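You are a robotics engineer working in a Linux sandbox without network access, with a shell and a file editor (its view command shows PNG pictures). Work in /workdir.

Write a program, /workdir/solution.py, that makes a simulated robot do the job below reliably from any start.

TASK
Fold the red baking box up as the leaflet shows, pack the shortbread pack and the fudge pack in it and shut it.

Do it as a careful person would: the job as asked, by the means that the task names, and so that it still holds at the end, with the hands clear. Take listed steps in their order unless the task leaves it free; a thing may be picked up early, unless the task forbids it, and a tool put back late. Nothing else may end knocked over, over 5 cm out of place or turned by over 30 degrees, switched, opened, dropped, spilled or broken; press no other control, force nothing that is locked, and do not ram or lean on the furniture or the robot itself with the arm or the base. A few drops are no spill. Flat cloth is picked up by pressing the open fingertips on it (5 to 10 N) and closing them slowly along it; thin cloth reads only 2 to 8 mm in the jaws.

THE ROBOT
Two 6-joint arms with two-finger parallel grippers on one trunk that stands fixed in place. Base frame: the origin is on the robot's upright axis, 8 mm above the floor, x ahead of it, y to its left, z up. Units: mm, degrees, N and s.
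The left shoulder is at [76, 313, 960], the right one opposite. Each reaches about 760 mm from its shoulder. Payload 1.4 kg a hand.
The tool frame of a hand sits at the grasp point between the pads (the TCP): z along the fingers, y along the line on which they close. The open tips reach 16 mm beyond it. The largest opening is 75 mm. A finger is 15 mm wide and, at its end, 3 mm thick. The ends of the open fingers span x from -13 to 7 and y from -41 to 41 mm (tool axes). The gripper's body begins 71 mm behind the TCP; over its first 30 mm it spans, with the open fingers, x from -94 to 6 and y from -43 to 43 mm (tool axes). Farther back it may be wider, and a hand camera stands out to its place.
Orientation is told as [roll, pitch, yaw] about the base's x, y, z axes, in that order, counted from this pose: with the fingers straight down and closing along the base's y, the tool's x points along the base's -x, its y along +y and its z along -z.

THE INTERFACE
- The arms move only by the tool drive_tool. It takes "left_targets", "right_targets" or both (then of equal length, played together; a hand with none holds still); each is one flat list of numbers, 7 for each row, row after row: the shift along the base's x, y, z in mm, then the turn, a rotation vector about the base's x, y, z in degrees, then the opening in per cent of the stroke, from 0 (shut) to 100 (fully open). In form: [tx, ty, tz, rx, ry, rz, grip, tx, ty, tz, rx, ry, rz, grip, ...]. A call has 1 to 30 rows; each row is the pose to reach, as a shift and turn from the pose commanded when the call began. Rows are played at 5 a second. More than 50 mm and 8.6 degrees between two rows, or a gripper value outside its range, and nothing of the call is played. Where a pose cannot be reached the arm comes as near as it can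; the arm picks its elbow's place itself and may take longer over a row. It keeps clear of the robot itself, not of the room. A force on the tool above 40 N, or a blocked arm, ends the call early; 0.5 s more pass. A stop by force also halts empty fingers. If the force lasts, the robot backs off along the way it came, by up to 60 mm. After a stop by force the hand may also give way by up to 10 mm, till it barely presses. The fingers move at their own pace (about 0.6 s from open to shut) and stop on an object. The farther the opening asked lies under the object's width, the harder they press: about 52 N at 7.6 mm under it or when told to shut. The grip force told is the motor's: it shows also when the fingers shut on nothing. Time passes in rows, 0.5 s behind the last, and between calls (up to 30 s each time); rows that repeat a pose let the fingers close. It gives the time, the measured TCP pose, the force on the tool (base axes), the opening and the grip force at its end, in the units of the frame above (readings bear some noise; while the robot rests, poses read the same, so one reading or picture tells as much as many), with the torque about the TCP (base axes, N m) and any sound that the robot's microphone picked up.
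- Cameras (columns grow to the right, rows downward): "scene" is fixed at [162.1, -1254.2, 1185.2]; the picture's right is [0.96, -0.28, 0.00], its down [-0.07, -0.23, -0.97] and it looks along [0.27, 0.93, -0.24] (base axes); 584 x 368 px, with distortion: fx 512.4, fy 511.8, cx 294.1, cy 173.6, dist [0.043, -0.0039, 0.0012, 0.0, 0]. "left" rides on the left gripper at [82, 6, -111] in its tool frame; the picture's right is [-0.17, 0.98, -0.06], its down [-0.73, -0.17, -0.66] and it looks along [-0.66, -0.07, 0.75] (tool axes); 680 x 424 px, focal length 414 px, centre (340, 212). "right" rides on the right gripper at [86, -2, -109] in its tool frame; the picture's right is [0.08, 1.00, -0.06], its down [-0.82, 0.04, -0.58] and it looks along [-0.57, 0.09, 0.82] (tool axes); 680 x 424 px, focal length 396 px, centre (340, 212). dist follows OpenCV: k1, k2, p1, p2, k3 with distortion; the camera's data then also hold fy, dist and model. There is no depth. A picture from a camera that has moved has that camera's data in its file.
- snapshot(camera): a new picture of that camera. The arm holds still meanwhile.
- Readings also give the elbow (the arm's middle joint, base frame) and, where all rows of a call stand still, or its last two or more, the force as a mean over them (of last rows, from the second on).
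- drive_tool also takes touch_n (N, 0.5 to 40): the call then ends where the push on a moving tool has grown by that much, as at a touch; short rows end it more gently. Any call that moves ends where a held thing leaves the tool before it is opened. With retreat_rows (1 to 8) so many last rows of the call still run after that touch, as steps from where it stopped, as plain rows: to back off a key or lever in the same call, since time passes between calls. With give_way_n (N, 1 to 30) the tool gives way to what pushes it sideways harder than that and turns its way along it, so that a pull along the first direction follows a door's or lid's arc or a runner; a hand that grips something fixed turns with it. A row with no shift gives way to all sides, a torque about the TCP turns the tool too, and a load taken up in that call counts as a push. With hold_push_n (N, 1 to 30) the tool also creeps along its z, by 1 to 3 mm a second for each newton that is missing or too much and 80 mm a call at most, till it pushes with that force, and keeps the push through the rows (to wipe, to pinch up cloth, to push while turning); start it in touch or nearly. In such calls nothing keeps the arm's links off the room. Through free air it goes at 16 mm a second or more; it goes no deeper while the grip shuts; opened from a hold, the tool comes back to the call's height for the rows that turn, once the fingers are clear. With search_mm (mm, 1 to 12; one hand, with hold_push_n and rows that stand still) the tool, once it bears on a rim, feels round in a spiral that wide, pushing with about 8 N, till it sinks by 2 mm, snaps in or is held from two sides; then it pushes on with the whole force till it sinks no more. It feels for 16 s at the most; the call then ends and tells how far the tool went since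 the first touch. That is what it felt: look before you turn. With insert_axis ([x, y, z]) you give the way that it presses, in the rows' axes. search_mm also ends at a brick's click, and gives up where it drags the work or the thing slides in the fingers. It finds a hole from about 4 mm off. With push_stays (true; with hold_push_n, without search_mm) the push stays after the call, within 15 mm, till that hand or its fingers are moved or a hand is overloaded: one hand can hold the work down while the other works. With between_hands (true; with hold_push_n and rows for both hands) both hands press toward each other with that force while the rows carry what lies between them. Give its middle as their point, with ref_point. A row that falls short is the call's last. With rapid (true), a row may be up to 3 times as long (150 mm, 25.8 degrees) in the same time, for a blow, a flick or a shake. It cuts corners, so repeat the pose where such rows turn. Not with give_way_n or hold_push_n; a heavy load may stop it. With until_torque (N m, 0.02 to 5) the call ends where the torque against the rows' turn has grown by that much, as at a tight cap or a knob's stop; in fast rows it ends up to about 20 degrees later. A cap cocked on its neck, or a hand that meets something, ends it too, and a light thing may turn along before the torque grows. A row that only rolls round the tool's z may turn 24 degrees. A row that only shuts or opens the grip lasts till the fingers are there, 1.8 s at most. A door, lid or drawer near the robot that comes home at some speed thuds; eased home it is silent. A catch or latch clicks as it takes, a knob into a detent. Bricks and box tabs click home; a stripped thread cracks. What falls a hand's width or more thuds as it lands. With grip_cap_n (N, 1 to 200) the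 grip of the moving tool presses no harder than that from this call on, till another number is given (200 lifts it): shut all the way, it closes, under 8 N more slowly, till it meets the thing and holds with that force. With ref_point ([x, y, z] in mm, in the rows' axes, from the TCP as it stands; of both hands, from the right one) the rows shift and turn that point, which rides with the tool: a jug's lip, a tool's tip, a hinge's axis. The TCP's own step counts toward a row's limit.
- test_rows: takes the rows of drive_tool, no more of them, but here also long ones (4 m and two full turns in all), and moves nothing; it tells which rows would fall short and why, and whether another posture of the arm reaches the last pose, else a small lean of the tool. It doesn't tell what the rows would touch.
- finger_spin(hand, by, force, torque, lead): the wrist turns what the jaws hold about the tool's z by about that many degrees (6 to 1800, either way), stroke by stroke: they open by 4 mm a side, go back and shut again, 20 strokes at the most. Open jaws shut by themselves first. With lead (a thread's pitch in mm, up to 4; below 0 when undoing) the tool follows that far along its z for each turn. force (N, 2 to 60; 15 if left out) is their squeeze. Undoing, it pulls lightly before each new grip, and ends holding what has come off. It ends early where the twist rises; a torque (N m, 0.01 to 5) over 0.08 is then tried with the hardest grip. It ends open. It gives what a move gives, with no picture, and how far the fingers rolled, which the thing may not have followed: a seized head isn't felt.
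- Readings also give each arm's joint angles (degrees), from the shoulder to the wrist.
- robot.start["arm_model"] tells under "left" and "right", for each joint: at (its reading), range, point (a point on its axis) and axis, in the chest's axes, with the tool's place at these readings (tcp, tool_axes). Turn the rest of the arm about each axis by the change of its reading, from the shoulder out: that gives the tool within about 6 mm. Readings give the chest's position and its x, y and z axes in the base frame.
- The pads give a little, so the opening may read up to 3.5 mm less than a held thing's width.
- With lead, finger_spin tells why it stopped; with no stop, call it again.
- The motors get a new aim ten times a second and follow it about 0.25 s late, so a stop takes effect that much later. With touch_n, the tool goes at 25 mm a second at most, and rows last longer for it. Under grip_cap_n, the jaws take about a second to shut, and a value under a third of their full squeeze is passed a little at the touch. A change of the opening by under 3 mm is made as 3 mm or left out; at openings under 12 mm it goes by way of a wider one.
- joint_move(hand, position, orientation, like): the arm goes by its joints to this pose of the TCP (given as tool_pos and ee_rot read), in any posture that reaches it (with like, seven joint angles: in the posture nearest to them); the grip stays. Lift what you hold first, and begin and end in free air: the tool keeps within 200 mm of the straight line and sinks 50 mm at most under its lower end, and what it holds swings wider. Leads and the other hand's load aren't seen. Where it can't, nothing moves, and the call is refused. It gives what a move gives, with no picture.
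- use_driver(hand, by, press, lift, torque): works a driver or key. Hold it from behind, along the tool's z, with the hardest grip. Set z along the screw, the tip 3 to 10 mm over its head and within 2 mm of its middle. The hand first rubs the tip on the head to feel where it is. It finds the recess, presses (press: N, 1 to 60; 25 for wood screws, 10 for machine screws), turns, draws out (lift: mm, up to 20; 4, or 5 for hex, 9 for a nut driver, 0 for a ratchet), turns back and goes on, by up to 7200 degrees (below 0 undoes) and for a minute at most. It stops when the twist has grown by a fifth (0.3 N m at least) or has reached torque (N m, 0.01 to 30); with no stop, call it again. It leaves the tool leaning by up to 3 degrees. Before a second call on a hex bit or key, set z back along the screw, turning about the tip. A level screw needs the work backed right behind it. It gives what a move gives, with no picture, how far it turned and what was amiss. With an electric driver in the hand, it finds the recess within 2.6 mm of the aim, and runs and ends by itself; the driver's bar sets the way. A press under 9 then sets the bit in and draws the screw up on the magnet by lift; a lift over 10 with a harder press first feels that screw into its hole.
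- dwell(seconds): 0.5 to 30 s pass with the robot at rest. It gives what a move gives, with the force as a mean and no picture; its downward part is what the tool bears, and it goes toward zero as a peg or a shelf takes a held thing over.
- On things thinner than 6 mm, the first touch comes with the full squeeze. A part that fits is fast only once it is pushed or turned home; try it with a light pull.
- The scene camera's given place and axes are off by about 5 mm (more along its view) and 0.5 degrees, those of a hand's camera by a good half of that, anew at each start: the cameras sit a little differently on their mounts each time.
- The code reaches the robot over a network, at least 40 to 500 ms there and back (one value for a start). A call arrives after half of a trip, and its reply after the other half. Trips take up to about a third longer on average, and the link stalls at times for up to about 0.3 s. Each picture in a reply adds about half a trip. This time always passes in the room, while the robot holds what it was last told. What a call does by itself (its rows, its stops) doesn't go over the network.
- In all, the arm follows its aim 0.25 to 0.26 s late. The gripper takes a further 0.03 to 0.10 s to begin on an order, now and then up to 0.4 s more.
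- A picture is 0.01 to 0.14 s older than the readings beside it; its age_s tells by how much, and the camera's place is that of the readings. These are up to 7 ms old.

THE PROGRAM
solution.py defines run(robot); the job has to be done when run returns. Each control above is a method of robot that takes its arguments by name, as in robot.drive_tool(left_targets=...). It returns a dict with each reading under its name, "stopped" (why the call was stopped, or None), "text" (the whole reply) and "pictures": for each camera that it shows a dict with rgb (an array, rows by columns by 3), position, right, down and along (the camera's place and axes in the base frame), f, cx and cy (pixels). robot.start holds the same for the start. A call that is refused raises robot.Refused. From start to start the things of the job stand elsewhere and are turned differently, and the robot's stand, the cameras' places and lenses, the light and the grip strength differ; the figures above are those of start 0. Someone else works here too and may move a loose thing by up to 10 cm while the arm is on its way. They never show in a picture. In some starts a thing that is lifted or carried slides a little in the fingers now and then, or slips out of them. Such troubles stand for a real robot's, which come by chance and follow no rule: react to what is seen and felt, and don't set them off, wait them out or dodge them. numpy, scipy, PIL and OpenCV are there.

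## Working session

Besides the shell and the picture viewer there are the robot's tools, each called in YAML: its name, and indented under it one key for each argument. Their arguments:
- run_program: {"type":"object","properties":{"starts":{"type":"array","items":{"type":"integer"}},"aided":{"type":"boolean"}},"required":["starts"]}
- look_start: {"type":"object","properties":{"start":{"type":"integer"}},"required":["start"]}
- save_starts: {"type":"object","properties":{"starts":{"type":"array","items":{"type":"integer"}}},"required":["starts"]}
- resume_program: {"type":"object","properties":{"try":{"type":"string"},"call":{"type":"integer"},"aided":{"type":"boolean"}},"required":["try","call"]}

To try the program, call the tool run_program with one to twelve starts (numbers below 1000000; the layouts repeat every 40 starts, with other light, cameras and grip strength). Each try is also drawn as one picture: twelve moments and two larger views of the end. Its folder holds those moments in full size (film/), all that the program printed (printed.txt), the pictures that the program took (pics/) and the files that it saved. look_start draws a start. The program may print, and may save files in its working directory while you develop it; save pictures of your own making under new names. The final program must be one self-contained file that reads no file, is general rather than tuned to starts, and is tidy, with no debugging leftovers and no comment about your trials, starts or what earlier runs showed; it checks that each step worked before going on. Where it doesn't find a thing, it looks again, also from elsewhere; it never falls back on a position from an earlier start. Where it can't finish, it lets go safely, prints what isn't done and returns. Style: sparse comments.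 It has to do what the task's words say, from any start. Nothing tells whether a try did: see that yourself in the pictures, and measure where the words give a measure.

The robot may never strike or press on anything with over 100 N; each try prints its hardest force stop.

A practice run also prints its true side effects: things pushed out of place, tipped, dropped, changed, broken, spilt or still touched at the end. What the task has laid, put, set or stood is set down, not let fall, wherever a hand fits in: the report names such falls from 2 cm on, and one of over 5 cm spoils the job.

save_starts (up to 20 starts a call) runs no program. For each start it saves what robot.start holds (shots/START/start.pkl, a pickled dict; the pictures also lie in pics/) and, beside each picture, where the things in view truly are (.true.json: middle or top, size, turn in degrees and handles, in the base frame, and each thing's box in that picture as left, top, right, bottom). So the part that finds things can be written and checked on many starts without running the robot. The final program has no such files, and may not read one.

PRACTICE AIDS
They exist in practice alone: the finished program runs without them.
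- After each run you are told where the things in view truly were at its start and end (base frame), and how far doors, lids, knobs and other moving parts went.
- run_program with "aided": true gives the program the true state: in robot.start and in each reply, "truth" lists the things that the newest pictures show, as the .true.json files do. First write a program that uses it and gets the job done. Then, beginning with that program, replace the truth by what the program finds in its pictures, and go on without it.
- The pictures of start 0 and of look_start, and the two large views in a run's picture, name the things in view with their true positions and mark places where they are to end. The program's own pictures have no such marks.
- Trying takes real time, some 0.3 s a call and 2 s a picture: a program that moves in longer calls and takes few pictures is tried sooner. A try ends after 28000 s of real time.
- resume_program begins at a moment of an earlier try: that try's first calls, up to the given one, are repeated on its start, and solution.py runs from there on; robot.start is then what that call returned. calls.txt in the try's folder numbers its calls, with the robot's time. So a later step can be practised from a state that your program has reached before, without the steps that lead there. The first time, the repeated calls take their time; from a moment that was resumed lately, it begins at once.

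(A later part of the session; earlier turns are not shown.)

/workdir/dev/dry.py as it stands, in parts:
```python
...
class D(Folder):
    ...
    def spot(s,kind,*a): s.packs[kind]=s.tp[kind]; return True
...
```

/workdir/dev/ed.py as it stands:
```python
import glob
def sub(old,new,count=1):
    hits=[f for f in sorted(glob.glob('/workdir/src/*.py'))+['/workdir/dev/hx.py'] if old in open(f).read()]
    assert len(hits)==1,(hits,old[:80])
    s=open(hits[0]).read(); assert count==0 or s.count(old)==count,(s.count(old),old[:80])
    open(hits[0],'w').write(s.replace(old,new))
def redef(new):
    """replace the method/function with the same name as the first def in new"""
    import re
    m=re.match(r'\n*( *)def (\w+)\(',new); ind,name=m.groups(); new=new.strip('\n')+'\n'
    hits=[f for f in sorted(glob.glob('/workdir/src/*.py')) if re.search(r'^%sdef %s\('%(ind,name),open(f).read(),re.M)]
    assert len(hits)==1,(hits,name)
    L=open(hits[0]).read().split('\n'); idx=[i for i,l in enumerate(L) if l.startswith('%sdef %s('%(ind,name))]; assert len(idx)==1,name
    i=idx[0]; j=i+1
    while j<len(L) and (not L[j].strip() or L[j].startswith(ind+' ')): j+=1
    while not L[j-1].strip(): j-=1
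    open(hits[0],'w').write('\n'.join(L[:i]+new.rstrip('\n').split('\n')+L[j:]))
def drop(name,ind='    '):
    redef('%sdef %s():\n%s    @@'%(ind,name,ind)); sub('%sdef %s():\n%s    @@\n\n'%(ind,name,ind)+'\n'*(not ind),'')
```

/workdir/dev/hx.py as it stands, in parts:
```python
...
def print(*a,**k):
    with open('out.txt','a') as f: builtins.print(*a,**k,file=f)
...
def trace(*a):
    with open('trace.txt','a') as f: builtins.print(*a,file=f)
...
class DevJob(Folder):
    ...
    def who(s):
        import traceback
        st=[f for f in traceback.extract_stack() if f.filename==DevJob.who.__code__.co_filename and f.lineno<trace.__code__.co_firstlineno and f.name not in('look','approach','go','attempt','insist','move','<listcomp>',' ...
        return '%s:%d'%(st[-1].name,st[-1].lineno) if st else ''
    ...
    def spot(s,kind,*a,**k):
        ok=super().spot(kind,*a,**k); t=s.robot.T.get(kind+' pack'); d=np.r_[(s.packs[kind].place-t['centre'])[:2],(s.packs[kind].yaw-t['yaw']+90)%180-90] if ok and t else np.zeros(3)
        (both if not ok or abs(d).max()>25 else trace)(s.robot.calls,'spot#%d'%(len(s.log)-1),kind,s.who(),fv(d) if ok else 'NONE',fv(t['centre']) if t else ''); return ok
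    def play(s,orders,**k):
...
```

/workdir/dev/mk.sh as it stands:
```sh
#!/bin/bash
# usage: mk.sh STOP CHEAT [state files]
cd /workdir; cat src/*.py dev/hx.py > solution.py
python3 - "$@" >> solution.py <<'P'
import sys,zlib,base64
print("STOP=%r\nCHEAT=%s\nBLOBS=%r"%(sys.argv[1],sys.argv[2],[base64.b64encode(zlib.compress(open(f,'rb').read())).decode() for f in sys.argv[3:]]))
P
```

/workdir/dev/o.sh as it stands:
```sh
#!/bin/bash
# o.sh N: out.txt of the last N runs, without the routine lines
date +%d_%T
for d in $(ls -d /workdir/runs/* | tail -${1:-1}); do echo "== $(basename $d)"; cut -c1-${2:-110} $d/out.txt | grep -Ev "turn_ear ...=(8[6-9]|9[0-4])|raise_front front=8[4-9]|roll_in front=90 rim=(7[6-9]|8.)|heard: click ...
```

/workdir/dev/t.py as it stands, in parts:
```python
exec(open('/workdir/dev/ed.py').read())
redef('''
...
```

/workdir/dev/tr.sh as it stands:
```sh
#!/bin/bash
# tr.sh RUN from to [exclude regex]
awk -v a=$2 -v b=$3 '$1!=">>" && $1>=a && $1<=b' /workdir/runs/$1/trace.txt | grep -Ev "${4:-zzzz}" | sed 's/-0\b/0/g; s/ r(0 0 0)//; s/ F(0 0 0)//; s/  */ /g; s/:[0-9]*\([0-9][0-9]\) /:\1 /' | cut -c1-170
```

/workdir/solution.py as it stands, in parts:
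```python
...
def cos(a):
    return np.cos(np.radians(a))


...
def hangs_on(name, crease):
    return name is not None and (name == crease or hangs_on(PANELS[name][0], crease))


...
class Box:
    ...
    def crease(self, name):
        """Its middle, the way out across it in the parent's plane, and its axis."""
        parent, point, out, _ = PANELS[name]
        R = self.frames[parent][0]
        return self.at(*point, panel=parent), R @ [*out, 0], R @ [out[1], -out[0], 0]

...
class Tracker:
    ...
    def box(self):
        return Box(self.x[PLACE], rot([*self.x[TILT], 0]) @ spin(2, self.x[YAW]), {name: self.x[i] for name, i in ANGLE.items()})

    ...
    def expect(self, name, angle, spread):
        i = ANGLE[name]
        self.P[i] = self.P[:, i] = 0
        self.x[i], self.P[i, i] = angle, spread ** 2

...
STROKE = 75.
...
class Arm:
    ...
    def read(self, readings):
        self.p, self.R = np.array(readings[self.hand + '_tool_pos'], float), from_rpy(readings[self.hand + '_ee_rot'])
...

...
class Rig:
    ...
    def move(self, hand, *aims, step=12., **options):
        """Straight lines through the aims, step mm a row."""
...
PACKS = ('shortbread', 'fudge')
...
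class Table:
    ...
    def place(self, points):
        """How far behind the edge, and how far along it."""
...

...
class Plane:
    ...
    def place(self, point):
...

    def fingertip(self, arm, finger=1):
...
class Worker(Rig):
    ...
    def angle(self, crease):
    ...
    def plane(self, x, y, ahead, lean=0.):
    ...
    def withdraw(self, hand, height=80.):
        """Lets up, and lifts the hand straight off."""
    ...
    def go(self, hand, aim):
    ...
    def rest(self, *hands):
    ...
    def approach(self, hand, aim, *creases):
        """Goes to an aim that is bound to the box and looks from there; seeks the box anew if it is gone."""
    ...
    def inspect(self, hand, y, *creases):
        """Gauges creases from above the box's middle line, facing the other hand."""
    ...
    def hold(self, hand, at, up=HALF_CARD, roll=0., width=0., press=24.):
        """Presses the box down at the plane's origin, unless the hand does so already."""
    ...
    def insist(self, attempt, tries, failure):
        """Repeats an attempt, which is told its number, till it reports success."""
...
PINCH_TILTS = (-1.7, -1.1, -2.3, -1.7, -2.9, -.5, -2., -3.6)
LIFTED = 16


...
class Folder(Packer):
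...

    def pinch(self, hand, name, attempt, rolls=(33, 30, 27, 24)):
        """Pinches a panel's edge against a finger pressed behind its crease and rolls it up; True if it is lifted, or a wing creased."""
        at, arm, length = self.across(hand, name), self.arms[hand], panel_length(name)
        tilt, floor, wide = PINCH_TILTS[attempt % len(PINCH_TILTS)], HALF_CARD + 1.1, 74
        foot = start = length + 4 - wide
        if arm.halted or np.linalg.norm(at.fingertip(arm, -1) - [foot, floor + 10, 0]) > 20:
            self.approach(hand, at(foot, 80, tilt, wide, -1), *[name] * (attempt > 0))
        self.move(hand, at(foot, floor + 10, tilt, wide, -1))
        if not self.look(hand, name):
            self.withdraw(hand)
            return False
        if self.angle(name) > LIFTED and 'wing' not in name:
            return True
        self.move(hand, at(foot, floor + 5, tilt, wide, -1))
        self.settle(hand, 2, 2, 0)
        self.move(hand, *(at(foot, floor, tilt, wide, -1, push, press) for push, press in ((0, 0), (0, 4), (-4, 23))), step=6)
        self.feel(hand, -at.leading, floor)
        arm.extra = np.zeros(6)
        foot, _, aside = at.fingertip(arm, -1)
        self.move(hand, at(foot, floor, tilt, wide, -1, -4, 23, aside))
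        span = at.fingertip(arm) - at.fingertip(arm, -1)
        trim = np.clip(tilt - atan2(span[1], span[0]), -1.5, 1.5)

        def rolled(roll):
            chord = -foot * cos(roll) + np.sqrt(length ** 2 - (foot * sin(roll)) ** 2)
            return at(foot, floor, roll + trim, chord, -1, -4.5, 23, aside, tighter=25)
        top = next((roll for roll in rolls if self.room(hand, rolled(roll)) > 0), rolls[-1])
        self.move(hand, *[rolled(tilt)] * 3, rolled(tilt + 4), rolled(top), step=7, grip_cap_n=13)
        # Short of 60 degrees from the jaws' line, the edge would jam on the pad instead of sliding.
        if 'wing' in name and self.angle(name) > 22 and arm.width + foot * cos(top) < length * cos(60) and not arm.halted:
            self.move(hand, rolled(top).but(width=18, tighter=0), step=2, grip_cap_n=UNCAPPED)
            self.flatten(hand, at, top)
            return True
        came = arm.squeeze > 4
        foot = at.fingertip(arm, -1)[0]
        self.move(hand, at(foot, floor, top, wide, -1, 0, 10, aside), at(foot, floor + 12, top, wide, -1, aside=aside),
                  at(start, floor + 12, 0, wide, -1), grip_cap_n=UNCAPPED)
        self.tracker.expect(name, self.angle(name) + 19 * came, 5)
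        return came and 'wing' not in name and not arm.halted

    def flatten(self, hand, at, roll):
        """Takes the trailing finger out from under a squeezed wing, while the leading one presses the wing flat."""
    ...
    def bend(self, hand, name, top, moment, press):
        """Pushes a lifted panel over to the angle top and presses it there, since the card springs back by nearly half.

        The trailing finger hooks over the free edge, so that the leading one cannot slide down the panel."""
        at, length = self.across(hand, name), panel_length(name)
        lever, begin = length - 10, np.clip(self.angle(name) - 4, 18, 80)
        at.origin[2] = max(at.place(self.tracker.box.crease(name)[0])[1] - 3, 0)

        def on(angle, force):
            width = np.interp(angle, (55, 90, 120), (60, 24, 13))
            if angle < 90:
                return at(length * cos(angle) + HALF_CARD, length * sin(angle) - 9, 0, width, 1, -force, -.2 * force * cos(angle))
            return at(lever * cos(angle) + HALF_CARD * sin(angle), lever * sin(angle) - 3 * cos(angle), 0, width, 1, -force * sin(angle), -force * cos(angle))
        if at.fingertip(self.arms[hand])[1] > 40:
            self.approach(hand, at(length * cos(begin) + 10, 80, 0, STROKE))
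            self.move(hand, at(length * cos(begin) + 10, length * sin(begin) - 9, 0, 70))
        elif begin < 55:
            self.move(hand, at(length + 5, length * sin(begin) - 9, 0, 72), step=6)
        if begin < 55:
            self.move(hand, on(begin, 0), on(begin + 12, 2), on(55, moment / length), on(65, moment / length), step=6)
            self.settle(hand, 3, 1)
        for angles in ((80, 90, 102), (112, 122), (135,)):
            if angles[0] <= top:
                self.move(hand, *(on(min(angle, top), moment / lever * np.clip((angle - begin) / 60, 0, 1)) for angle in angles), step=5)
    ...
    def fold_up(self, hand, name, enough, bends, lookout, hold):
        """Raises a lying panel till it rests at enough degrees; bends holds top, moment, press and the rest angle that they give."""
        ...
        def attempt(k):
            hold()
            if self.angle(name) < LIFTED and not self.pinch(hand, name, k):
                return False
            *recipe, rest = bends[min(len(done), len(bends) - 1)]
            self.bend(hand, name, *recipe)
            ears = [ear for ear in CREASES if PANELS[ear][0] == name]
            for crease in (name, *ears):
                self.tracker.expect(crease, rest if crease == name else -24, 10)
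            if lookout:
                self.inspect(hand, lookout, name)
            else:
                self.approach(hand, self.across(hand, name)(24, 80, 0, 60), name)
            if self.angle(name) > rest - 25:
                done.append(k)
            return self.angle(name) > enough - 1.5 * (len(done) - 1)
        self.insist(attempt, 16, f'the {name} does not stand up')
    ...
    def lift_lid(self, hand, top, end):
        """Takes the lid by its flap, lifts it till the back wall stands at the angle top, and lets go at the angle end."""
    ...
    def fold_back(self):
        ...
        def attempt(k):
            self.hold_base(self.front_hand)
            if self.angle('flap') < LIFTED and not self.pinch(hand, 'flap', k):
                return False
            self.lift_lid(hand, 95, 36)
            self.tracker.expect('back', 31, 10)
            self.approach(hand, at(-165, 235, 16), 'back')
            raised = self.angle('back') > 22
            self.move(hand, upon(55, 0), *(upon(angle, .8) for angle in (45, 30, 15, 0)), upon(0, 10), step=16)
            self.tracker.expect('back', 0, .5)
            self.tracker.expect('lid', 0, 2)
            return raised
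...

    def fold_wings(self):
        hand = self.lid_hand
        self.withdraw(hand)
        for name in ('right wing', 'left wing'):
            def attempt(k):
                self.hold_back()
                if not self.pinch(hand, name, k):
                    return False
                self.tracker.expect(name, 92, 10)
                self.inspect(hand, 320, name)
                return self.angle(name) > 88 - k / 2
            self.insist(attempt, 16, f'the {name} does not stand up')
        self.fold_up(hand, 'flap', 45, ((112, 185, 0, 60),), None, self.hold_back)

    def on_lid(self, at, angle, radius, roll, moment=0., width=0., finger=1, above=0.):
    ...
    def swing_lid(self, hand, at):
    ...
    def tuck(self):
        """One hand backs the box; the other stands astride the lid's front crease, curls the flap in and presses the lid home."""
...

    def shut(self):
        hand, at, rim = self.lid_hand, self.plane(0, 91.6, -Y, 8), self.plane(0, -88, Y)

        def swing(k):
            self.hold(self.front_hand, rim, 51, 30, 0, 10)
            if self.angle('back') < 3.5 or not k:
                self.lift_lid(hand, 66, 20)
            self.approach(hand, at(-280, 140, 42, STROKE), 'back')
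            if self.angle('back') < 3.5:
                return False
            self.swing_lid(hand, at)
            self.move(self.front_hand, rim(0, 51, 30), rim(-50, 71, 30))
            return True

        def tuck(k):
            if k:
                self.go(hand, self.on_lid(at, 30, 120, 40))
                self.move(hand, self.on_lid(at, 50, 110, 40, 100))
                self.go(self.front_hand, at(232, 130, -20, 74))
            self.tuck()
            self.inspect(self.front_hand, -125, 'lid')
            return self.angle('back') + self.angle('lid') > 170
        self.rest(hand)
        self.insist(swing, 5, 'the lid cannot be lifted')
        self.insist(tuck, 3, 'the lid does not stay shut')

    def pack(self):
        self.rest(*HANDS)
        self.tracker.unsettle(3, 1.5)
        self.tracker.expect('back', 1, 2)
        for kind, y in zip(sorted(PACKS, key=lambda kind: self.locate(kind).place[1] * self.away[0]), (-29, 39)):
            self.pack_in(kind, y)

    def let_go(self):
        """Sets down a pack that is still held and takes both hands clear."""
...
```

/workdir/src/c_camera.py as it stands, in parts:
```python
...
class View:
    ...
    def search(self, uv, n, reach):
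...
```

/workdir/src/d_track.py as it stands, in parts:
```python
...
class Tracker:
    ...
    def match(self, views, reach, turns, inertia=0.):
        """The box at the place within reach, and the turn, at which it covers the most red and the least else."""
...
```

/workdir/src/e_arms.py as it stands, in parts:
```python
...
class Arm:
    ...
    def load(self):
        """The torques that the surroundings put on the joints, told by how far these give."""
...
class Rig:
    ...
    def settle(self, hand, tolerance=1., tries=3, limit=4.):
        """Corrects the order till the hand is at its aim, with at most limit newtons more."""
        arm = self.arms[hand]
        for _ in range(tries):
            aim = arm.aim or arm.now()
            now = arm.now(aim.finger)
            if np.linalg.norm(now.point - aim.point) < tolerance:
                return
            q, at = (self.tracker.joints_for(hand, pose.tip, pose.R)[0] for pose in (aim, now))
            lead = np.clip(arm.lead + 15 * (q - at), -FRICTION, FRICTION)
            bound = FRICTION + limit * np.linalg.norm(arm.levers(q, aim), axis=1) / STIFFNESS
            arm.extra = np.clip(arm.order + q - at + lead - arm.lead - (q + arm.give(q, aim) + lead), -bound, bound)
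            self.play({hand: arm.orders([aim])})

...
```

```bash
cd /workdir && cat > /tmp/e.py <<'EOF'
exec(open('/workdir/dev/ed.py').read())
drop('flatten')
sub("LIFTED = 16\n","")
sub('''    def pinch(self, hand, name, attempt, rolls=(33, 30, 27, 24)):
        """Pinches a panel's edge against a finger pressed behind its crease and rolls it up; True if it is lifted, or a wing creased."""''',
'''    def lifted(self, name):
        """Whether a panel can be pushed on from outside; a low wing would take the lid up with it."""
        return self.angle(name) > (55 if 'wing' in name else 16)

    def pinch(self, hand, name, attempt, rolls=(33, 30, 27, 24)):
        """Pinches a panel's edge against a finger pressed behind its crease and rolls it up; True if it is lifted."""''')
sub("if self.angle(name) > LIFTED and 'wing' not in name:","if self.lifted(name):")
sub('''        # Short of 60 degrees from the jaws' line, the edge would jam on the pad instead of sliding.
''','''        rest = min(self.angle(name) + 19 * (arm.squeeze > 4), 45)
        # Short of 60 degrees from the jaws' line, the edge would jam on the pad instead of sliding.
''')
sub('''            self.flatten(hand, at, top)
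            return True
        came = arm.squeeze > 4
''','''            rest = 74
''')
sub('''        self.tracker.expect(name, self.angle(name) + 19 * came, 5)
        return came and 'wing' not in name and not arm.halted''','''        self.tracker.expect(name, rest, 5)
        return self.lifted(name) and not arm.halted''')
sub("if self.angle(name) < LIFTED and not self.pinch(hand, name, k):","if not self.lifted(name) and not self.pinch(hand, name, k):")
sub("if self.angle('flap') < LIFTED and not self.pinch(hand, 'flap', k):","if not self.lifted('flap') and not self.pinch(hand, 'flap', k):")
sub('''        at.origin[2] = max(at.place(self.tracker.box.crease(name)[0])[1] - 3, 0)

        def on(''','''
        def on(''')
sub('''        if at.fingertip(self.arms[hand])[1] > 40:
            self.approach(hand, at(length * cos(begin) + 10, 80, 0, STROKE))
''','''        if at.fingertip(self.arms[hand])[1] > 40 or 'wing' in name:
            self.tracker.expect('lid', self.angle('lid'), 3 if hangs_on(name, 'lid') else .3)
            self.approach(hand, at(length * cos(begin) + 10, 80, 0, STROKE))
            at.origin[2] = max(at.place(self.tracker.box.crease(name)[0])[1] - 3, 0)
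''')
sub("return self.angle(name) > enough - 1.5 * (len(done) - 1)","return self.angle(name) > enough - min(len(done) - 1, 4)")
redef('''
    def fold_wings(self):
        hand = self.lid_hand
        self.withdraw(hand)
        for name in ('right wing', 'left wing'):
            self.fold_up(hand, name, 89, ((174, 190, 10, 93), (177, 190, 16, 95)), 320, self.hold_back)
        self.fold_up(hand, 'flap', 45, ((112, 185, 0, 60),), None, self.hold_back)
''')
redef('''
    def shut(self):
        hand, at, rim = self.lid_hand, self.plane(0, 91.6, -Y, 8), self.plane(0, -88, Y)

        def swing(k):
            self.hold(self.front_hand, rim, 51, 30, 0, 10)
            if self.angle('back') < (3.5 if k else 20):
                self.lift_lid(hand, 66, 20)
            self.approach(hand, at(-280, 140, 42, STROKE), 'back')
            if self.angle('back') < 3.5:
                return False
            self.swing_lid(hand, at)
            self.move(self.front_hand, rim(0, 51, 30), rim(-50, 71, 30))
            return True

        def attempt(_):
            self.rest(hand)
            if self.angle('back') + self.angle('lid') < 145:
                self.insist(swing, 5, 'the lid cannot be lifted')
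            else:
                self.go(self.front_hand, at(232, 130, -20, 74))
                self.go(hand, self.on_lid(at, 30, 120, 40))
                self.move(hand, self.on_lid(at, 50, 110, 40, 100))
            self.tuck()
            return self.looks_shut()
        self.insist(attempt, 3, 'the lid does not stay shut')

    def looks_shut(self):
        self.inspect(self.front_hand, -125, 'lid')
        if any(self.spot(kind, [self.last_view], self.tracker.box.origin, 70) for kind in PACKS):
            self.tracker.expect('back', 48, 8)
            self.tracker.expect('lid', 35, 12)
        return self.angle('back') + self.angle('lid') > 170
''')
EOF
python3 /tmp/e.py && ls runs/073_start4[57]/state_* && dev/mk.sh none 0 runs/073_start4[57]/state_fold_back* && python3 -c "import ast;ast.parse(open('solution.py').read())"; export OMP_NUM_THREADS=1; cat dev/dry.py | head -60
```

```text
runs/073_start45/state_arrange_14.pkl
runs/073_start45/state_fold_back_222.pkl
runs/073_start45/state_fold_ears_133.pkl
runs/073_start45/state_fold_front_189.pkl
runs/073_start45/state_fold_sides_43.pkl
runs/073_start45/state_fold_wings_250.pkl
runs/073_start45/state_pack_367.pkl
runs/073_start45/state_shut_406.pkl
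runs/073_start45/state_survey_0.pkl
runs/073_start47/state_arrange_14.pkl
runs/073_start47/state_fold_back_267.pkl
runs/073_start47/state_fold_ears_145.pkl
runs/073_start47/state_fold_front_201.pkl
runs/073_start47/state_fold_sides_58.pkl
runs/073_start47/state_fold_wings_296.pkl
runs/073_start47/state_survey_0.pkl
exec(open('/workdir/dev/env.py').read())
import traceback,collections
from multiprocessing import Pool
E=pickle.load(open('/workdir/dev/edges.pkl','rb'))
TI=Table.__init__
class M:
    class Refused(Exception): pass
    def __init__(m,st): m.start=st; m.cur=dict(st,stopped=None); m.n=m.rows=0
    def drive_tool(m,**k):
        m.n+=1
        for h in HANDS:
            if h+'_targets' in k:
                p0=np.array(m.cur[h+'_tool_pos']); R0=from_rpy(m.cur[h+'_ee_rot']); rows=np.reshape(k[h+'_targets'],(-1,7)); m.rows+=len(rows); last=np.zeros(7)
                for r in rows:
                    assert np.linalg.norm(r[:3]-last[:3])<50 and np.linalg.norm(rotvec(rot(r[3:6])@rot(last[3:6]).T))<8.6; last=r
                m.cur[h+'_tool_pos']=p0+r[:3]; m.cur[h+'_ee_rot']=to_rpy(rot(r[3:6])@R0); m.cur[h+"_width"]=r[6]*.75; m.cur[h+'_grasp_force']=8*(k.get('grip_cap_n') in (10,13) or abs(r[6]*.75-19)<.01)
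        return {k:v for k,v in m.cur.items() if k.startswith(('left_','right_')) or k=='stopped'}
on=Arm.now; oo=Arm.orders
Arm.now=lambda arm,finger=0: Aim(arm.aim.tip+arm.aim.R[:,1]*finger*arm.aim.width/2,arm.aim.R,arm.aim.width,finger) if arm.aim else on(arm,finger)
def orders(arm,aims): arm.path=aims; return oo(arm,aims)
Arm.orders=orders; Tracker.follow=lambda *a:1
class D(Folder):
    def view(s,*a): s.pics+=1
    def look(s,*a): s.pics+=1; s.tracker.x[ANGLE['back']]+=5*('back' in a); s.clicks+=1; return True
    def spot(s,kind,*a): s.packs[kind]=s.tp[kind]; return True
    def pinch(s,h,n,*a): s.tracker.x[ANGLE[n]]+=5*('wing' in n); return super().pinch(h,n,*a)
    def holds_pack(s,h): return abs(s.arms[h].grip-22)<.01
    def pick(s,kind): s.kind=kind; r=super().pick(kind); s.notes.append('%s%s'%(kind[0],r and (r[0][0],*r[1][1:]))); s.form=r and r[1]; return r
    def draw_near(s,p):
        super().draw_near(p); h=min(HANDS,key=lambda hand: np.linalg.norm(p.place-shoulder(hand))); s.tp[s.kind]=Pack(p.place+55*unit((shoulder(h)+[360,120*SIDE[h],0]-p.place)*[1,1,0]),p.yaw); s.notes.append('draw')
    def set_down(s,h,aim): super().set_down(h,aim); b=unit(-aim.R[:,0]*[1,1,0]); s.tp[s.kind]=Pack(np.r_[(aim.point-b*s.form[3])[:2],s.level+20],atan2(b[1],b[0])); s.notes.append('>'+fv(aim.point[:2])*int(s.angle('front')<45))
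    def slide(s,path,spots): super().slide(path,spots); s.notes.append('slide%s'%list(spots.values()))
    def play(s,orders,**k):
        f=[x for x in traceback.extract_stack() if '/src/' in x.filename and x.name not in('move','travel','go','approach','withdraw','settle')][-1]; tag='%s:%d'%(f.name,f.lineno)
        b=s.tracker.box; big=RADII>10.5; n=len(next(iter(orders.values())))
        for i in sorted({*range(0,n,2),n-1}):
            A={h:s.arms[h].path[i] if h in orders else s.arms[h].now() for h in HANDS}; B={h:hand_balls(h,A[h]) for h in HANDS}
            for h in orders:
                q,mg=s.tracker.joints_for(h,A[h].tip,A[h].R); o=orders[h][i][0]; j=np.minimum(q-LOW,HIGH-q).argmin()+1
                d={'trunk':(gap_to_trunk(hand_balls(h,(lambda p,R,*_:Aim(p+R@TIP,R,A[h].width))(*forward(h,o)))),52),'hand':(gap_between(*B.values()),45),'table':((B[h][:,2]-RADII)[big].min()-s.level,8),'j%d'%j:(mg,3),'leaf':(gap_to_block(B[h],s.L['centre'],spin(2,s.L['yaw']),np.array(s.L['size'])/2),10),'order':(np.minimum(o-LOW,HIGH-o).min(),0)}
                for kk,(v,lim) in d.items():
                    if v<lim: s.bad[tag+' '+kk]=min(s.bad.get(tag+' '+kk,99),v)
        return super().play(orders,**k)
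def one(a):
    s,edge,steps=a; st,T=shot(s); g=D(M(st)); g.pics=0; g.L=T.get('leaflet',dict(centre=[2000,0,0],yaw=0,size=[1,1,1])); g.notes=[]; g.bad={}; o,yaw=truepose(T); g.tracker.x[PLACE]=o; g.tracker.x[YAW]=yaw
    g.tp={k:Pack(np.r_[T[k+' pack']['centre'][:2],o[2]+18.5],T[k+' pack']['yaw']) for k in PACKS}
    G=globals(); G['find_blank']=lambda *a:True; Table.find_edge=lambda *a:edge or E[s]; Table.looks_bare=lambda *a:True; Table.__init__=lambda t,tr,v:TI(t,tr,[]); G['mount_error']=lambda *a:(np.zeros(3),0)
    try:
        for st_ in steps:
            if st_=='skip':
                for n in CREASES: g.tracker.expect(n,0 if n in('back','lid') else 90,1)
            elif st_=='jump': g.tracker.x[[0,1,YAW]]=*g.goal.origin[:2],g.goal.yaw; g.bad={}
            else: getattr(g,st_)()
    except Unfinished as e: g.notes.append('FAILED %s'%e)
    return g.notes,g.bad,(g.robot.n,g.robot.rows,g.pics)
if __name__=='__main__':
    if sys.argv[1]=='fold': J=[(s,e,['survey','jump']+[x for x in STEPS[2:] if x!='pack']) for s in(11,) for e in eval(sys.argv[2])]; N=['%d/%d'%j[1] for j in J]
    else: J=[(s,None,['survey','arrange','skip','pack']) for s in eval(sys.argv[2])]; N=[j[0] for j in J]
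    W=collections.defaultdict(list)
    for n,(notes,bad,c) in zip(N,Pool(2).map(one,J,1)):
```

```bash
cd /workdir && export OMP_NUM_THREADS=1; sed -i 's/    def spot(s,kind,\*a): s.packs\[kind\]=s.tp\[kind\]; return True/    def spot(s,kind,*a): s.packs[kind]=s.tp[kind]; return s.angle("lid")<80/' dev/dry.py; timeout 280 python3 dev/dry.py fold "[(150,0),(340,0)]" 2>&1 | tail -12 | cut -c1-600; timeout 280 python3 dev/dry.py arr "range(40)" 2>&1 | grep -E "FAIL|Error|trunk|hand|leaf|table" | cut -c1-300 | tail -20
```

```text
turn_ear:153 hand 150/0:41 340/0:41 
turn_ear:154 hand 150/0:39 340/0:39 
turn_ear:155 hand 150/0:39 340/0:39 
turn_ear:150 trunk 150/0:51 
seat:217 hand 150/0:42 340/0:42 
seat:218 hand 150/0:42 340/0:42 
tuck:327 hand 150/0:29 340/0:29 
tuck:328 hand 150/0:34 340/0:34 
pinch:52 leaf 340/0:-9 
bend:84 leaf 340/0:-5 
turn_ear:152 leaf 340/0:9 
turn_ear:148 leaf 340/0:5 
slide:208 trunk 4:34 25:22 26:32 27:32 28:46 
slide:209 trunk 4:32 25:20 26:30 27:29 28:44 39:51 
slide:216 trunk 4:35 25:34 26:51 27:36 
pick:120 trunk 25:37 27:35 
pick:137 trunk 25:44 27:41 
pick:138 trunk 25:52 27:41 
pick:140 trunk 25:51 27:40 
close_on:175 trunk 25:51 27:40 
carry:152 trunk 25:51 27:40 
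carry:154 trunk 27:47 
```

resume_program:
  try: "073_start47"
  call: 267
  aided: true

```text
start 47: the program ran to its end; ended at 953 s after 273 calls; force stops 0; side effects: none; picture: runs/077_start47/film.png
truly, at the start (base frame, mm): red baking box middle [456.0, -155.0, 735.0], turned 11.0 degrees; shortbread pack middle [413.0, -555.0, 743.0], turned -156.0 degrees; red baking box inside top [456.0, -154.0, 736.0], turned 11.0 degrees; fudge pack middle [485.0, 279.0, 743.0], turned 110.0 degrees; red baking box lid flap middle [394.0, 171.0, 735.0], turned to 0.0 degrees (shut 90.0, open 0.0); red baking box left front ear middle [369.0, -291.0, 735.0], turned to -0.0 degrees (shut 90.0, open 0.0); red baking box left lid wing middle [314.0, 51.0, 735.0], turned to 0.0 degrees (shut 90.0, open 0.0); red baking box lid middle [414.0, 67.0, 735.0], turned to 0.0 degrees (shut 90.0, open 0.0); red baking box inner wall middle [487.0, -322.0, 735.0], turned to 0.0 degrees (shut 90.0, open 0.0); red baking box right lid wing middle [512.0, 89.0, 735.0], turned to 0.0 degrees (shut 90.0, open 0.0); red baking box wall top middle [482.0, -296.0, 735.0], turned to -0.0 degrees (shut 90.0, open 0.0)
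truly, at the end (base frame, mm): red baking box middle [384.0, -22.0, 735.0], turned 3.0 degrees; shortbread pack middle [382.0, -51.0, 746.0], turned -177.0 degrees; fudge pack middle [374.0, 18.0, 746.0], turned -177.0 degrees; red baking box wall top middle [388.0, -110.0, 783.0], turned to 89.9 degrees (shut 90.0, open 0.0); red baking box front wall middle [389.0, -113.0, 759.0], turned to 89.4 degrees (shut 90.0, open 0.0); red baking box inner wall middle [388.0, -106.0, 759.0], turned to 89.2 degrees (shut 90.0, open 0.0); red baking box lid flap middle [388.0, -102.0, 762.0], turned to 87.1 degrees (shut 90.0, open 0.0); red baking box right front ear middle [446.0, -107.0, 759.0], turned to 89.6 degrees (shut 90.0, open 0.0); leaflet middle [723.0, -315.0, 866.0], turned -97.0 degrees; red baking box back wall middle [378.0, 71.0, 759.0], turned to 87.7 degrees (shut 90.0, open 0.0); red baking box right back ear middle [438.0, 69.0, 759.0], turned to 92.4 degrees (shut 90.0, open 0.0); christmas card middle [699.0, -608.0, 793.0], turned -121.0 degrees; red baking box lid middle [383.0, -15.0, 783.0], turned to 92.6 degrees (shut 90.0, open 0.0); red baking box left side middle [297.0, -26.0, 759.0], turned to 89.2 degrees (shut 90.0, open 0.0)
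truly, parts that move: red baking box lid flap turns from 90 (shut) to 0 (open) degrees: 0 at the start, 0 to 114.2 on the way, 87.1 at the end; red baking box left front ear turns from 90 (shut) to 0 (open) degrees: -0 at the start, -0 to 89.6 on the way, 89.6 at the end; red baking box left lid wing turns from 90 (shut) to 0 (open) degrees: 0 at the start, 0 to 172 on the way, 92.6 at the end; red baking box lid turns from 90 (shut) to 0 (open) degrees: 0 at the start, -1.1 to 92.6 on the way, 92.6 at the end; red baking box inner wall turns from 90 (shut) to 0 (open) degrees: 0 at the start, 0 to 89.3 on the way, 89.2 at the end; red baking box right lid wing turns from 90 (shut) to 0 (open) degrees: 0 at the start, 0 to 172 on the way, 91.5 at the end; red baking box wall top turns from 90 (shut) to 0 (open) degrees: -0 at the start, -0 to 90 on the way, 89.9 at the end; red baking box front wall turns from 90 (shut) to 0 (open) degrees: 89.4 at the start, 89.4 to 89.4 on the way, 89.4 at the end
```

```bash
cd /workdir && dev/o.sh 1
```

```text
04_19:05:51
== 077_start47
280 turn_ear RBE=95|0-flap=24|1+flap=24|303 lift_lid back=30 lid=0 flap=18|267 fold_back back=0 lid=0 flap=18|0-RW=5|1-RW=29|! 352 stopped in (left hand): arm was blocked (hand on something outside); |3+RW=74|RW=92|0-LW=8|1-LW=30|2+LW=66|LW=93|flap=59|471 pack_in (-7 40 11 0)|498 lift_lid back=8 lid=-1 flap=59|510 swing_lid back=91 lid=60 flap=59|516 tuck back=88 lid=93 flap=87|537 spot#38 shortbread looks_shut:1707 NONE (382 -51 746)|537 spot#38 fudge looks_shut:1707 NONE (374 18 746)|END t=953 calls=540 pics=39|
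```

```bash
cd /workdir && dev/tr.sh 077_start47 322 385 "look#"
```

```text
322 travel:49 r (1 79 90) e(1 -1 0) F(0 0 -1) |11 w75/0 
324 hold:17 r (0 80 12) e(0 0 0) |3 w70/0 
325 hold:19 r (-1 79 2) e(-1 -1 -1) F(0 0 -7) |10 w70/0 back=0
326 hold:19 r (-1 79 3) e(-1 -1 1) F(0 0 -25) |26 w70/0 
328 travel:49 l (52 269 80) e(1 1 0) |1 w75/0 
330 pinch:69 l (50 268 12) e(-2 0 -1) F(0 0 1) |2 w75/0 dB(-4 5 -1 1)
332 pinch:75 l (50 268 7) e(-2 0 0) |1 w75/0 
333 pinch:77 l (48 268 2) e(-3 0 -1) F(-4 0 -22) |25 w75/0 
334 pinch:81 l (49 269 2) e(0 1 0) F(-4 0 -23) |22 w75/0 
335 pinch:89 l (49 267 4) e(0 -2 1) r(-1 1 0) F(-5 1 -22) |22 w48/0 RW=5
336 pinch:96 l (52 268 15) e(0 0 1) F(0 0 -1) |6 w74/0 
337 pinch:69 l (52 268 13) e(0 0 1) |2 w74/0 
339 pinch:75 l (52 267 7) e(0 -1 0) F(0 0 1) |2 w74/0 
340 pinch:77 l (50 267 3) e(-1 -1 0) F(-4 0 -23) |23 w74/0 
341 pinch:81 l (48 266 2) e(-2 -2 0) F(-4 0 -23) |23 w74/0 
342 pinch:89 l (48 264 2) e(-2 -3 -1) r(-1 1 -1) F(-5 1 -22) |19 w58/8 RW=65
343 pinch:96 l (52 268 15) e(0 0 0) |7 w74/0 RW=29
344 pinch:69 l (52 268 13) e(0 0 1) |2 w74/0 
346 pinch:75 l (56 267 9) e(4 -1 1) r(0 -1 0) F(0 0 -1) |1 w74/0 
347 settle:30 l (45 269 6) e(-6 1 -2) r(0 1 0) |5 w74/0 
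348 settle:30 l (58 268 10) e(6 0 2) r(0 -1 0) F(0 0 -1) |4 w74/0 
349 pinch:77 l (53 266 2) e(1 -2 -1) r(0 -1 0) F(-4 0 -22) |25 w73/0 
350 pinch:81 l (55 267 3) e(3 1 1) F(-4 0 -24) |23 w73/0 
351 pinch:89 l (58 265 6) e(5 -2 4) r(-1 0 0) F(-6 1 -21) |20 w43/6 RW=81
352 pinch:93 l (84 268 25) F(1 -2 -4) |5 w20/6 RW=74 dB(-9 4 0 1)
353 withdraw:43 l (83 275 81) e(-1 7 2) r(1 1 1) F(2 -1 -1) |3 w18/0 RW=45 dB(-9 4 -1 3)
355 withdraw:43 r (15 94 77) e(17 16 -1) r(4 -3 0) F(-2 -2 2) |2 w70/0 back=1 lid=-1 dB(-7 6 -1 3)
357 withdraw:43 r (-2 75 95) e(0 -3 -4) r(-1 0 0) F(0 0 1) |2 w70/0 
358 travel:49 r (-44 -391 197) e(-1 1 -1) |3 w75/0 
359 withdraw:43 l (83 270 98) e(-1 2 -1) F(-1 0 1) |2 w18/0 
361 travel:49 l (-37 447 198) e(0 -1 -1) |5 w75/0 
362 travel:49 r (0 79 90) e(0 -1 0) |8 w75/0 
364 hold:17 r (-1 81 13) e(-1 1 1) F(0 0 -1) |3 w70/0 dB(-4 6 -1 0)
365 hold:19 r (0 79 2) e(0 -1 0) F(0 0 -6) |11 w70/0 back=0 lid=0
366 hold:19 r (1 78 3) e(1 -2 0) F(0 0 -25) |25 w70/0 
368 travel:49 l (51 269 80) e(0 1 0) |6 w75/0 
370 pinch:69 l (50 268 12) e(-2 0 -1) F(0 0 1) |2 w75/0 
372 pinch:75 l (51 269 7) e(-1 1 -1) |2 w75/0 
373 pinch:77 l (48 269 2) e(-3 1 -1) F(-4 0 -22) |26 w75/0 
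374 pinch:81 l (49 270 2) e(0 1 0) F(-4 0 -23) |22 w74/0 
375 pinch:89 l (49 267 3) e(1 -2 0) r(-1 2 0) F(-4 1 -22) |19 w39/0 RW=102
376 pinch:93 l (49 266 1) e(0 -3 -1) r(-1 0 0) F(-7 1 -19) |24 w18/0 RW=144
377 pinch:96 l (51 268 15) e(-1 0 0) |6 w74/0 RW=74
378 withdraw:43 l (52 268 78) e(0 0 -1) |3 w74/0 
379 travel:49 l (104 269 78) e(-1 1 -2) r(0 1 0) F(0 0 1) |4 w74/0 
381 bend:17 l (104 268 27) e(-1 0 -1) |1 w71/0 
382 bend:25 l (73 268 27) e(-4 0 -2) r(0 1 0) F(-3 0 0) |7 w19/1 RW=112
383 settle:30 l (73 268 27) e(-4 0 -2) r(0 1 0) F(-3 0 1) |3 w19/2 RW=111
384 settle:30 l (74 270 28) e(-3 2 -1) r(0 1 0) F(-3 0 1) |2 w19/1 RW=110
385 settle:30 l (75 267 29) e(-2 -1 -1) F(-2 0 1) |3 w19/1 RW=108
```

```bash
cd /workdir && cat > dev/fr.py <<'EOF'
import pickle,sys,glob,numpy as np,re
np.set_printoptions(precision=2,suppress=True,linewidth=170)
for d in sorted(sum((glob.glob('/workdir/runs/'+a+'*') for a in sys.argv[1:]),[])):
    try: W=pickle.load(open(d+'/wr.pkl','rb'))
    except: continue
    L=[l for l in open(d+'/trace.txt') if re.match(r'\d+ \S+:\d+ [lr] \(',l)]
    assert len(L)==len(W),(len(L),len(W))
    for h in('left','right'):
        D=np.array([w[2]-w[1] for w,l in zip(W,L) if w[0]==h and ' travel:' in l])
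        print(d[-11:],h[0],len(D),np.percentile(abs(D),25,axis=0),np.median(abs(D),0),np.percentile(abs(D),85,axis=0))
EOF
python3 dev/fr.py 073 077
```

```text
073_start45 l 37 [0.15 0.55 0.37 0.22 0.35 0.3 ] [0.25 0.71 0.49 0.31 0.47 0.43] [0.4  1.01 0.94 0.58 0.62 0.73]
073_start45 r 44 [0.2  0.64 0.36 0.33 0.38 0.27] [0.28 0.75 0.56 0.52 0.52 0.42] [0.42 0.97 0.84 0.72 0.78 0.66]
073_start47 l 50 [0.21 0.52 0.36 0.31 0.26 0.29] [0.31 0.63 0.49 0.48 0.38 0.35] [0.42 0.81 0.77 0.65 0.57 0.52]
073_start47 r 40 [0.3  0.53 0.43 0.28 0.18 0.31] [0.35 0.73 0.54 0.48 0.29 0.39] [0.43 0.98 0.92 0.68 0.49 0.51]
073_start48 l 40 [0.16 0.63 0.46 0.21 0.21 0.19] [0.24 0.8  0.73 0.43 0.39 0.36] [0.3  1.03 1.13 0.63 0.65 0.49]
073_start48 r 45 [0.2  0.54 0.31 0.18 0.32 0.3 ] [0.28 0.62 0.43 0.26 0.5  0.37] [0.36 0.91 0.8  0.52 0.7  0.58]
073_start49 l 36 [0.14 0.34 0.32 0.34 0.32 0.3 ] [0.23 0.63 0.67 0.66 0.4  0.47] [0.42 1.   1.12 0.94 0.67 0.78]
073_start49 r 37 [0.19 0.35 0.23 0.13 0.21 0.32] [0.26 0.62 0.41 0.29 0.35 0.4 ] [0.42 0.79 0.8  0.75 0.6  0.66]
073_start50 l 46 [0.2  0.57 0.46 0.32 0.33 0.19] [0.3  0.64 0.58 0.51 0.5  0.27] [0.42 0.91 0.83 0.7  0.72 0.52]
073_start50 r 37 [0.17 0.61 0.38 0.19 0.36 0.28] [0.21 0.75 0.55 0.4  0.47 0.43] [0.28 0.99 0.89 0.64 0.66 0.57]
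073_start52 l 42 [0.23 0.54 0.4  0.27 0.35 0.29] [0.27 0.71 0.63 0.44 0.48 0.39] [0.39 0.85 0.96 0.79 0.7  0.65]
073_start52 r 38 [0.25 0.55 0.41 0.28 0.21 0.3 ] [0.32 0.71 0.62 0.39 0.34 0.47] [0.43 1.05 0.9  0.72 0.5  0.64]
077_start47 l 29 [0.25 0.64 0.5  0.37 0.27 0.28] [0.34 0.71 0.57 0.46 0.38 0.39] [0.43 0.85 0.8  0.7  0.66 0.6 ]
077_start47 r 16 [0.24 0.63 0.42 0.24 0.24 0.36] [0.3  0.73 0.58 0.45 0.39 0.48] [0.4  0.82 0.93 0.63 0.54 0.58]
```

```bash
cd /workdir && cat > dev/st.py <<'EOF'
import pickle,sys,glob,numpy as np,re
np.set_printoptions(precision=2,suppress=True,linewidth=170)
R=[];J=[]
for d in sorted(sum((glob.glob('/workdir/runs/'+a+'*') for a in sys.argv[1:]),[])):
    try: W=pickle.load(open(d+'/wr.pkl','rb'))
    except: continue
    L=[l for l in open(d+'/trace.txt') if re.match(r'\d+ \S+:\d+ [lr] \(',l)]
    def e(l,k):
        m=re.search(r' %s\(([^)]*)\)'%k,l); return np.array(m.group(1).split(),float) if m else np.full(3,np.nan)
    for i in range(1,len(L)):
        if ' settle:' in L[i] and abs(e(L[i],'F')).max()<=1 and abs(e(L[i-1],'F')).max()<=1 and W[i][0]==W[i-1][0]:
            a,b=e(L[i-1],'e'),e(L[i],'e'); R.append((np.linalg.norm(a),np.linalg.norm(b),a@b/(a@a)))
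            J.append((W[i][2]-W[i-1][2],W[i][1]-W[i-1][1],W[i-1][2]-W[i-1][1],W[i][2]-W[i][1]))
R=np.array(R);J=np.array(J);print(len(R));print(np.percentile(R,[5,25,50,75,95],axis=0).T)
for j in range(6):
    s=np.sign(J[:,0,j]); k=abs(J[:,1,j])>.05
    print(j,k.sum(),'lag after moving',np.percentile((J[:,3,j]*s)[k],[5,25,50,75,95]),'stuck',np.percentile((J[:,3,j]*s)[~k],[50,75,95]))
EOF
python3 dev/st.py 07
```

```text
91
[[ 2.12  2.45  3.32  4.24  6.7 ]
 [ 1.    2.    2.45  3.87  6.24]
 [-1.38 -0.79 -0.47  0.13  0.78]]
0 77 lag after moving [-0.    0.14  0.23  0.33  0.41] stuck [0.31 0.37 0.44]
1 83 lag after moving [-0.38  0.6   0.83  0.98  1.22] stuck [0.67 0.92 1.15]
2 88 lag after moving [-0.02  0.27  0.47  0.67  0.95] stuck [0.02 0.36 0.63]
3 89 lag after moving [-0.07  0.16  0.32  0.45  0.79] stuck [0.47 0.55 0.61]
4 84 lag after moving [-0.13  0.17  0.27  0.38  0.46] stuck [0.03 0.49 0.65]
5 82 lag after moving [-0.08  0.16  0.29  0.41  0.56] stuck [0.38 0.41 0.45]
```

```bash
cd /workdir && cat > /tmp/e.py <<'EOF'
exec(open('/workdir/dev/ed.py').read())
sub("arm.order + q - at + lead - arm.lead - (q","arm.order + q - at + .7 * (lead - arm.lead) - (q")
sub('''        rest = min(self.angle(name) + 19 * (arm.squeeze > 4), 45)
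''','''        foot, rest = at.fingertip(arm, -1)[0], min(self.angle(name) + 19 * (arm.squeeze > 4), 45)
''')
sub('''            rest = 74
        foot = at.fingertip(arm, -1)[0]
''','''            rest = 74
''')
sub("(both if not ok or abs(d).max()>25 else trace)","(both if ok==('looks_shut' in s.who()) or abs(d).max()>25 else trace)")
EOF
python3 /tmp/e.py && dev/mk.sh none 0
```

```text
(no output)
```

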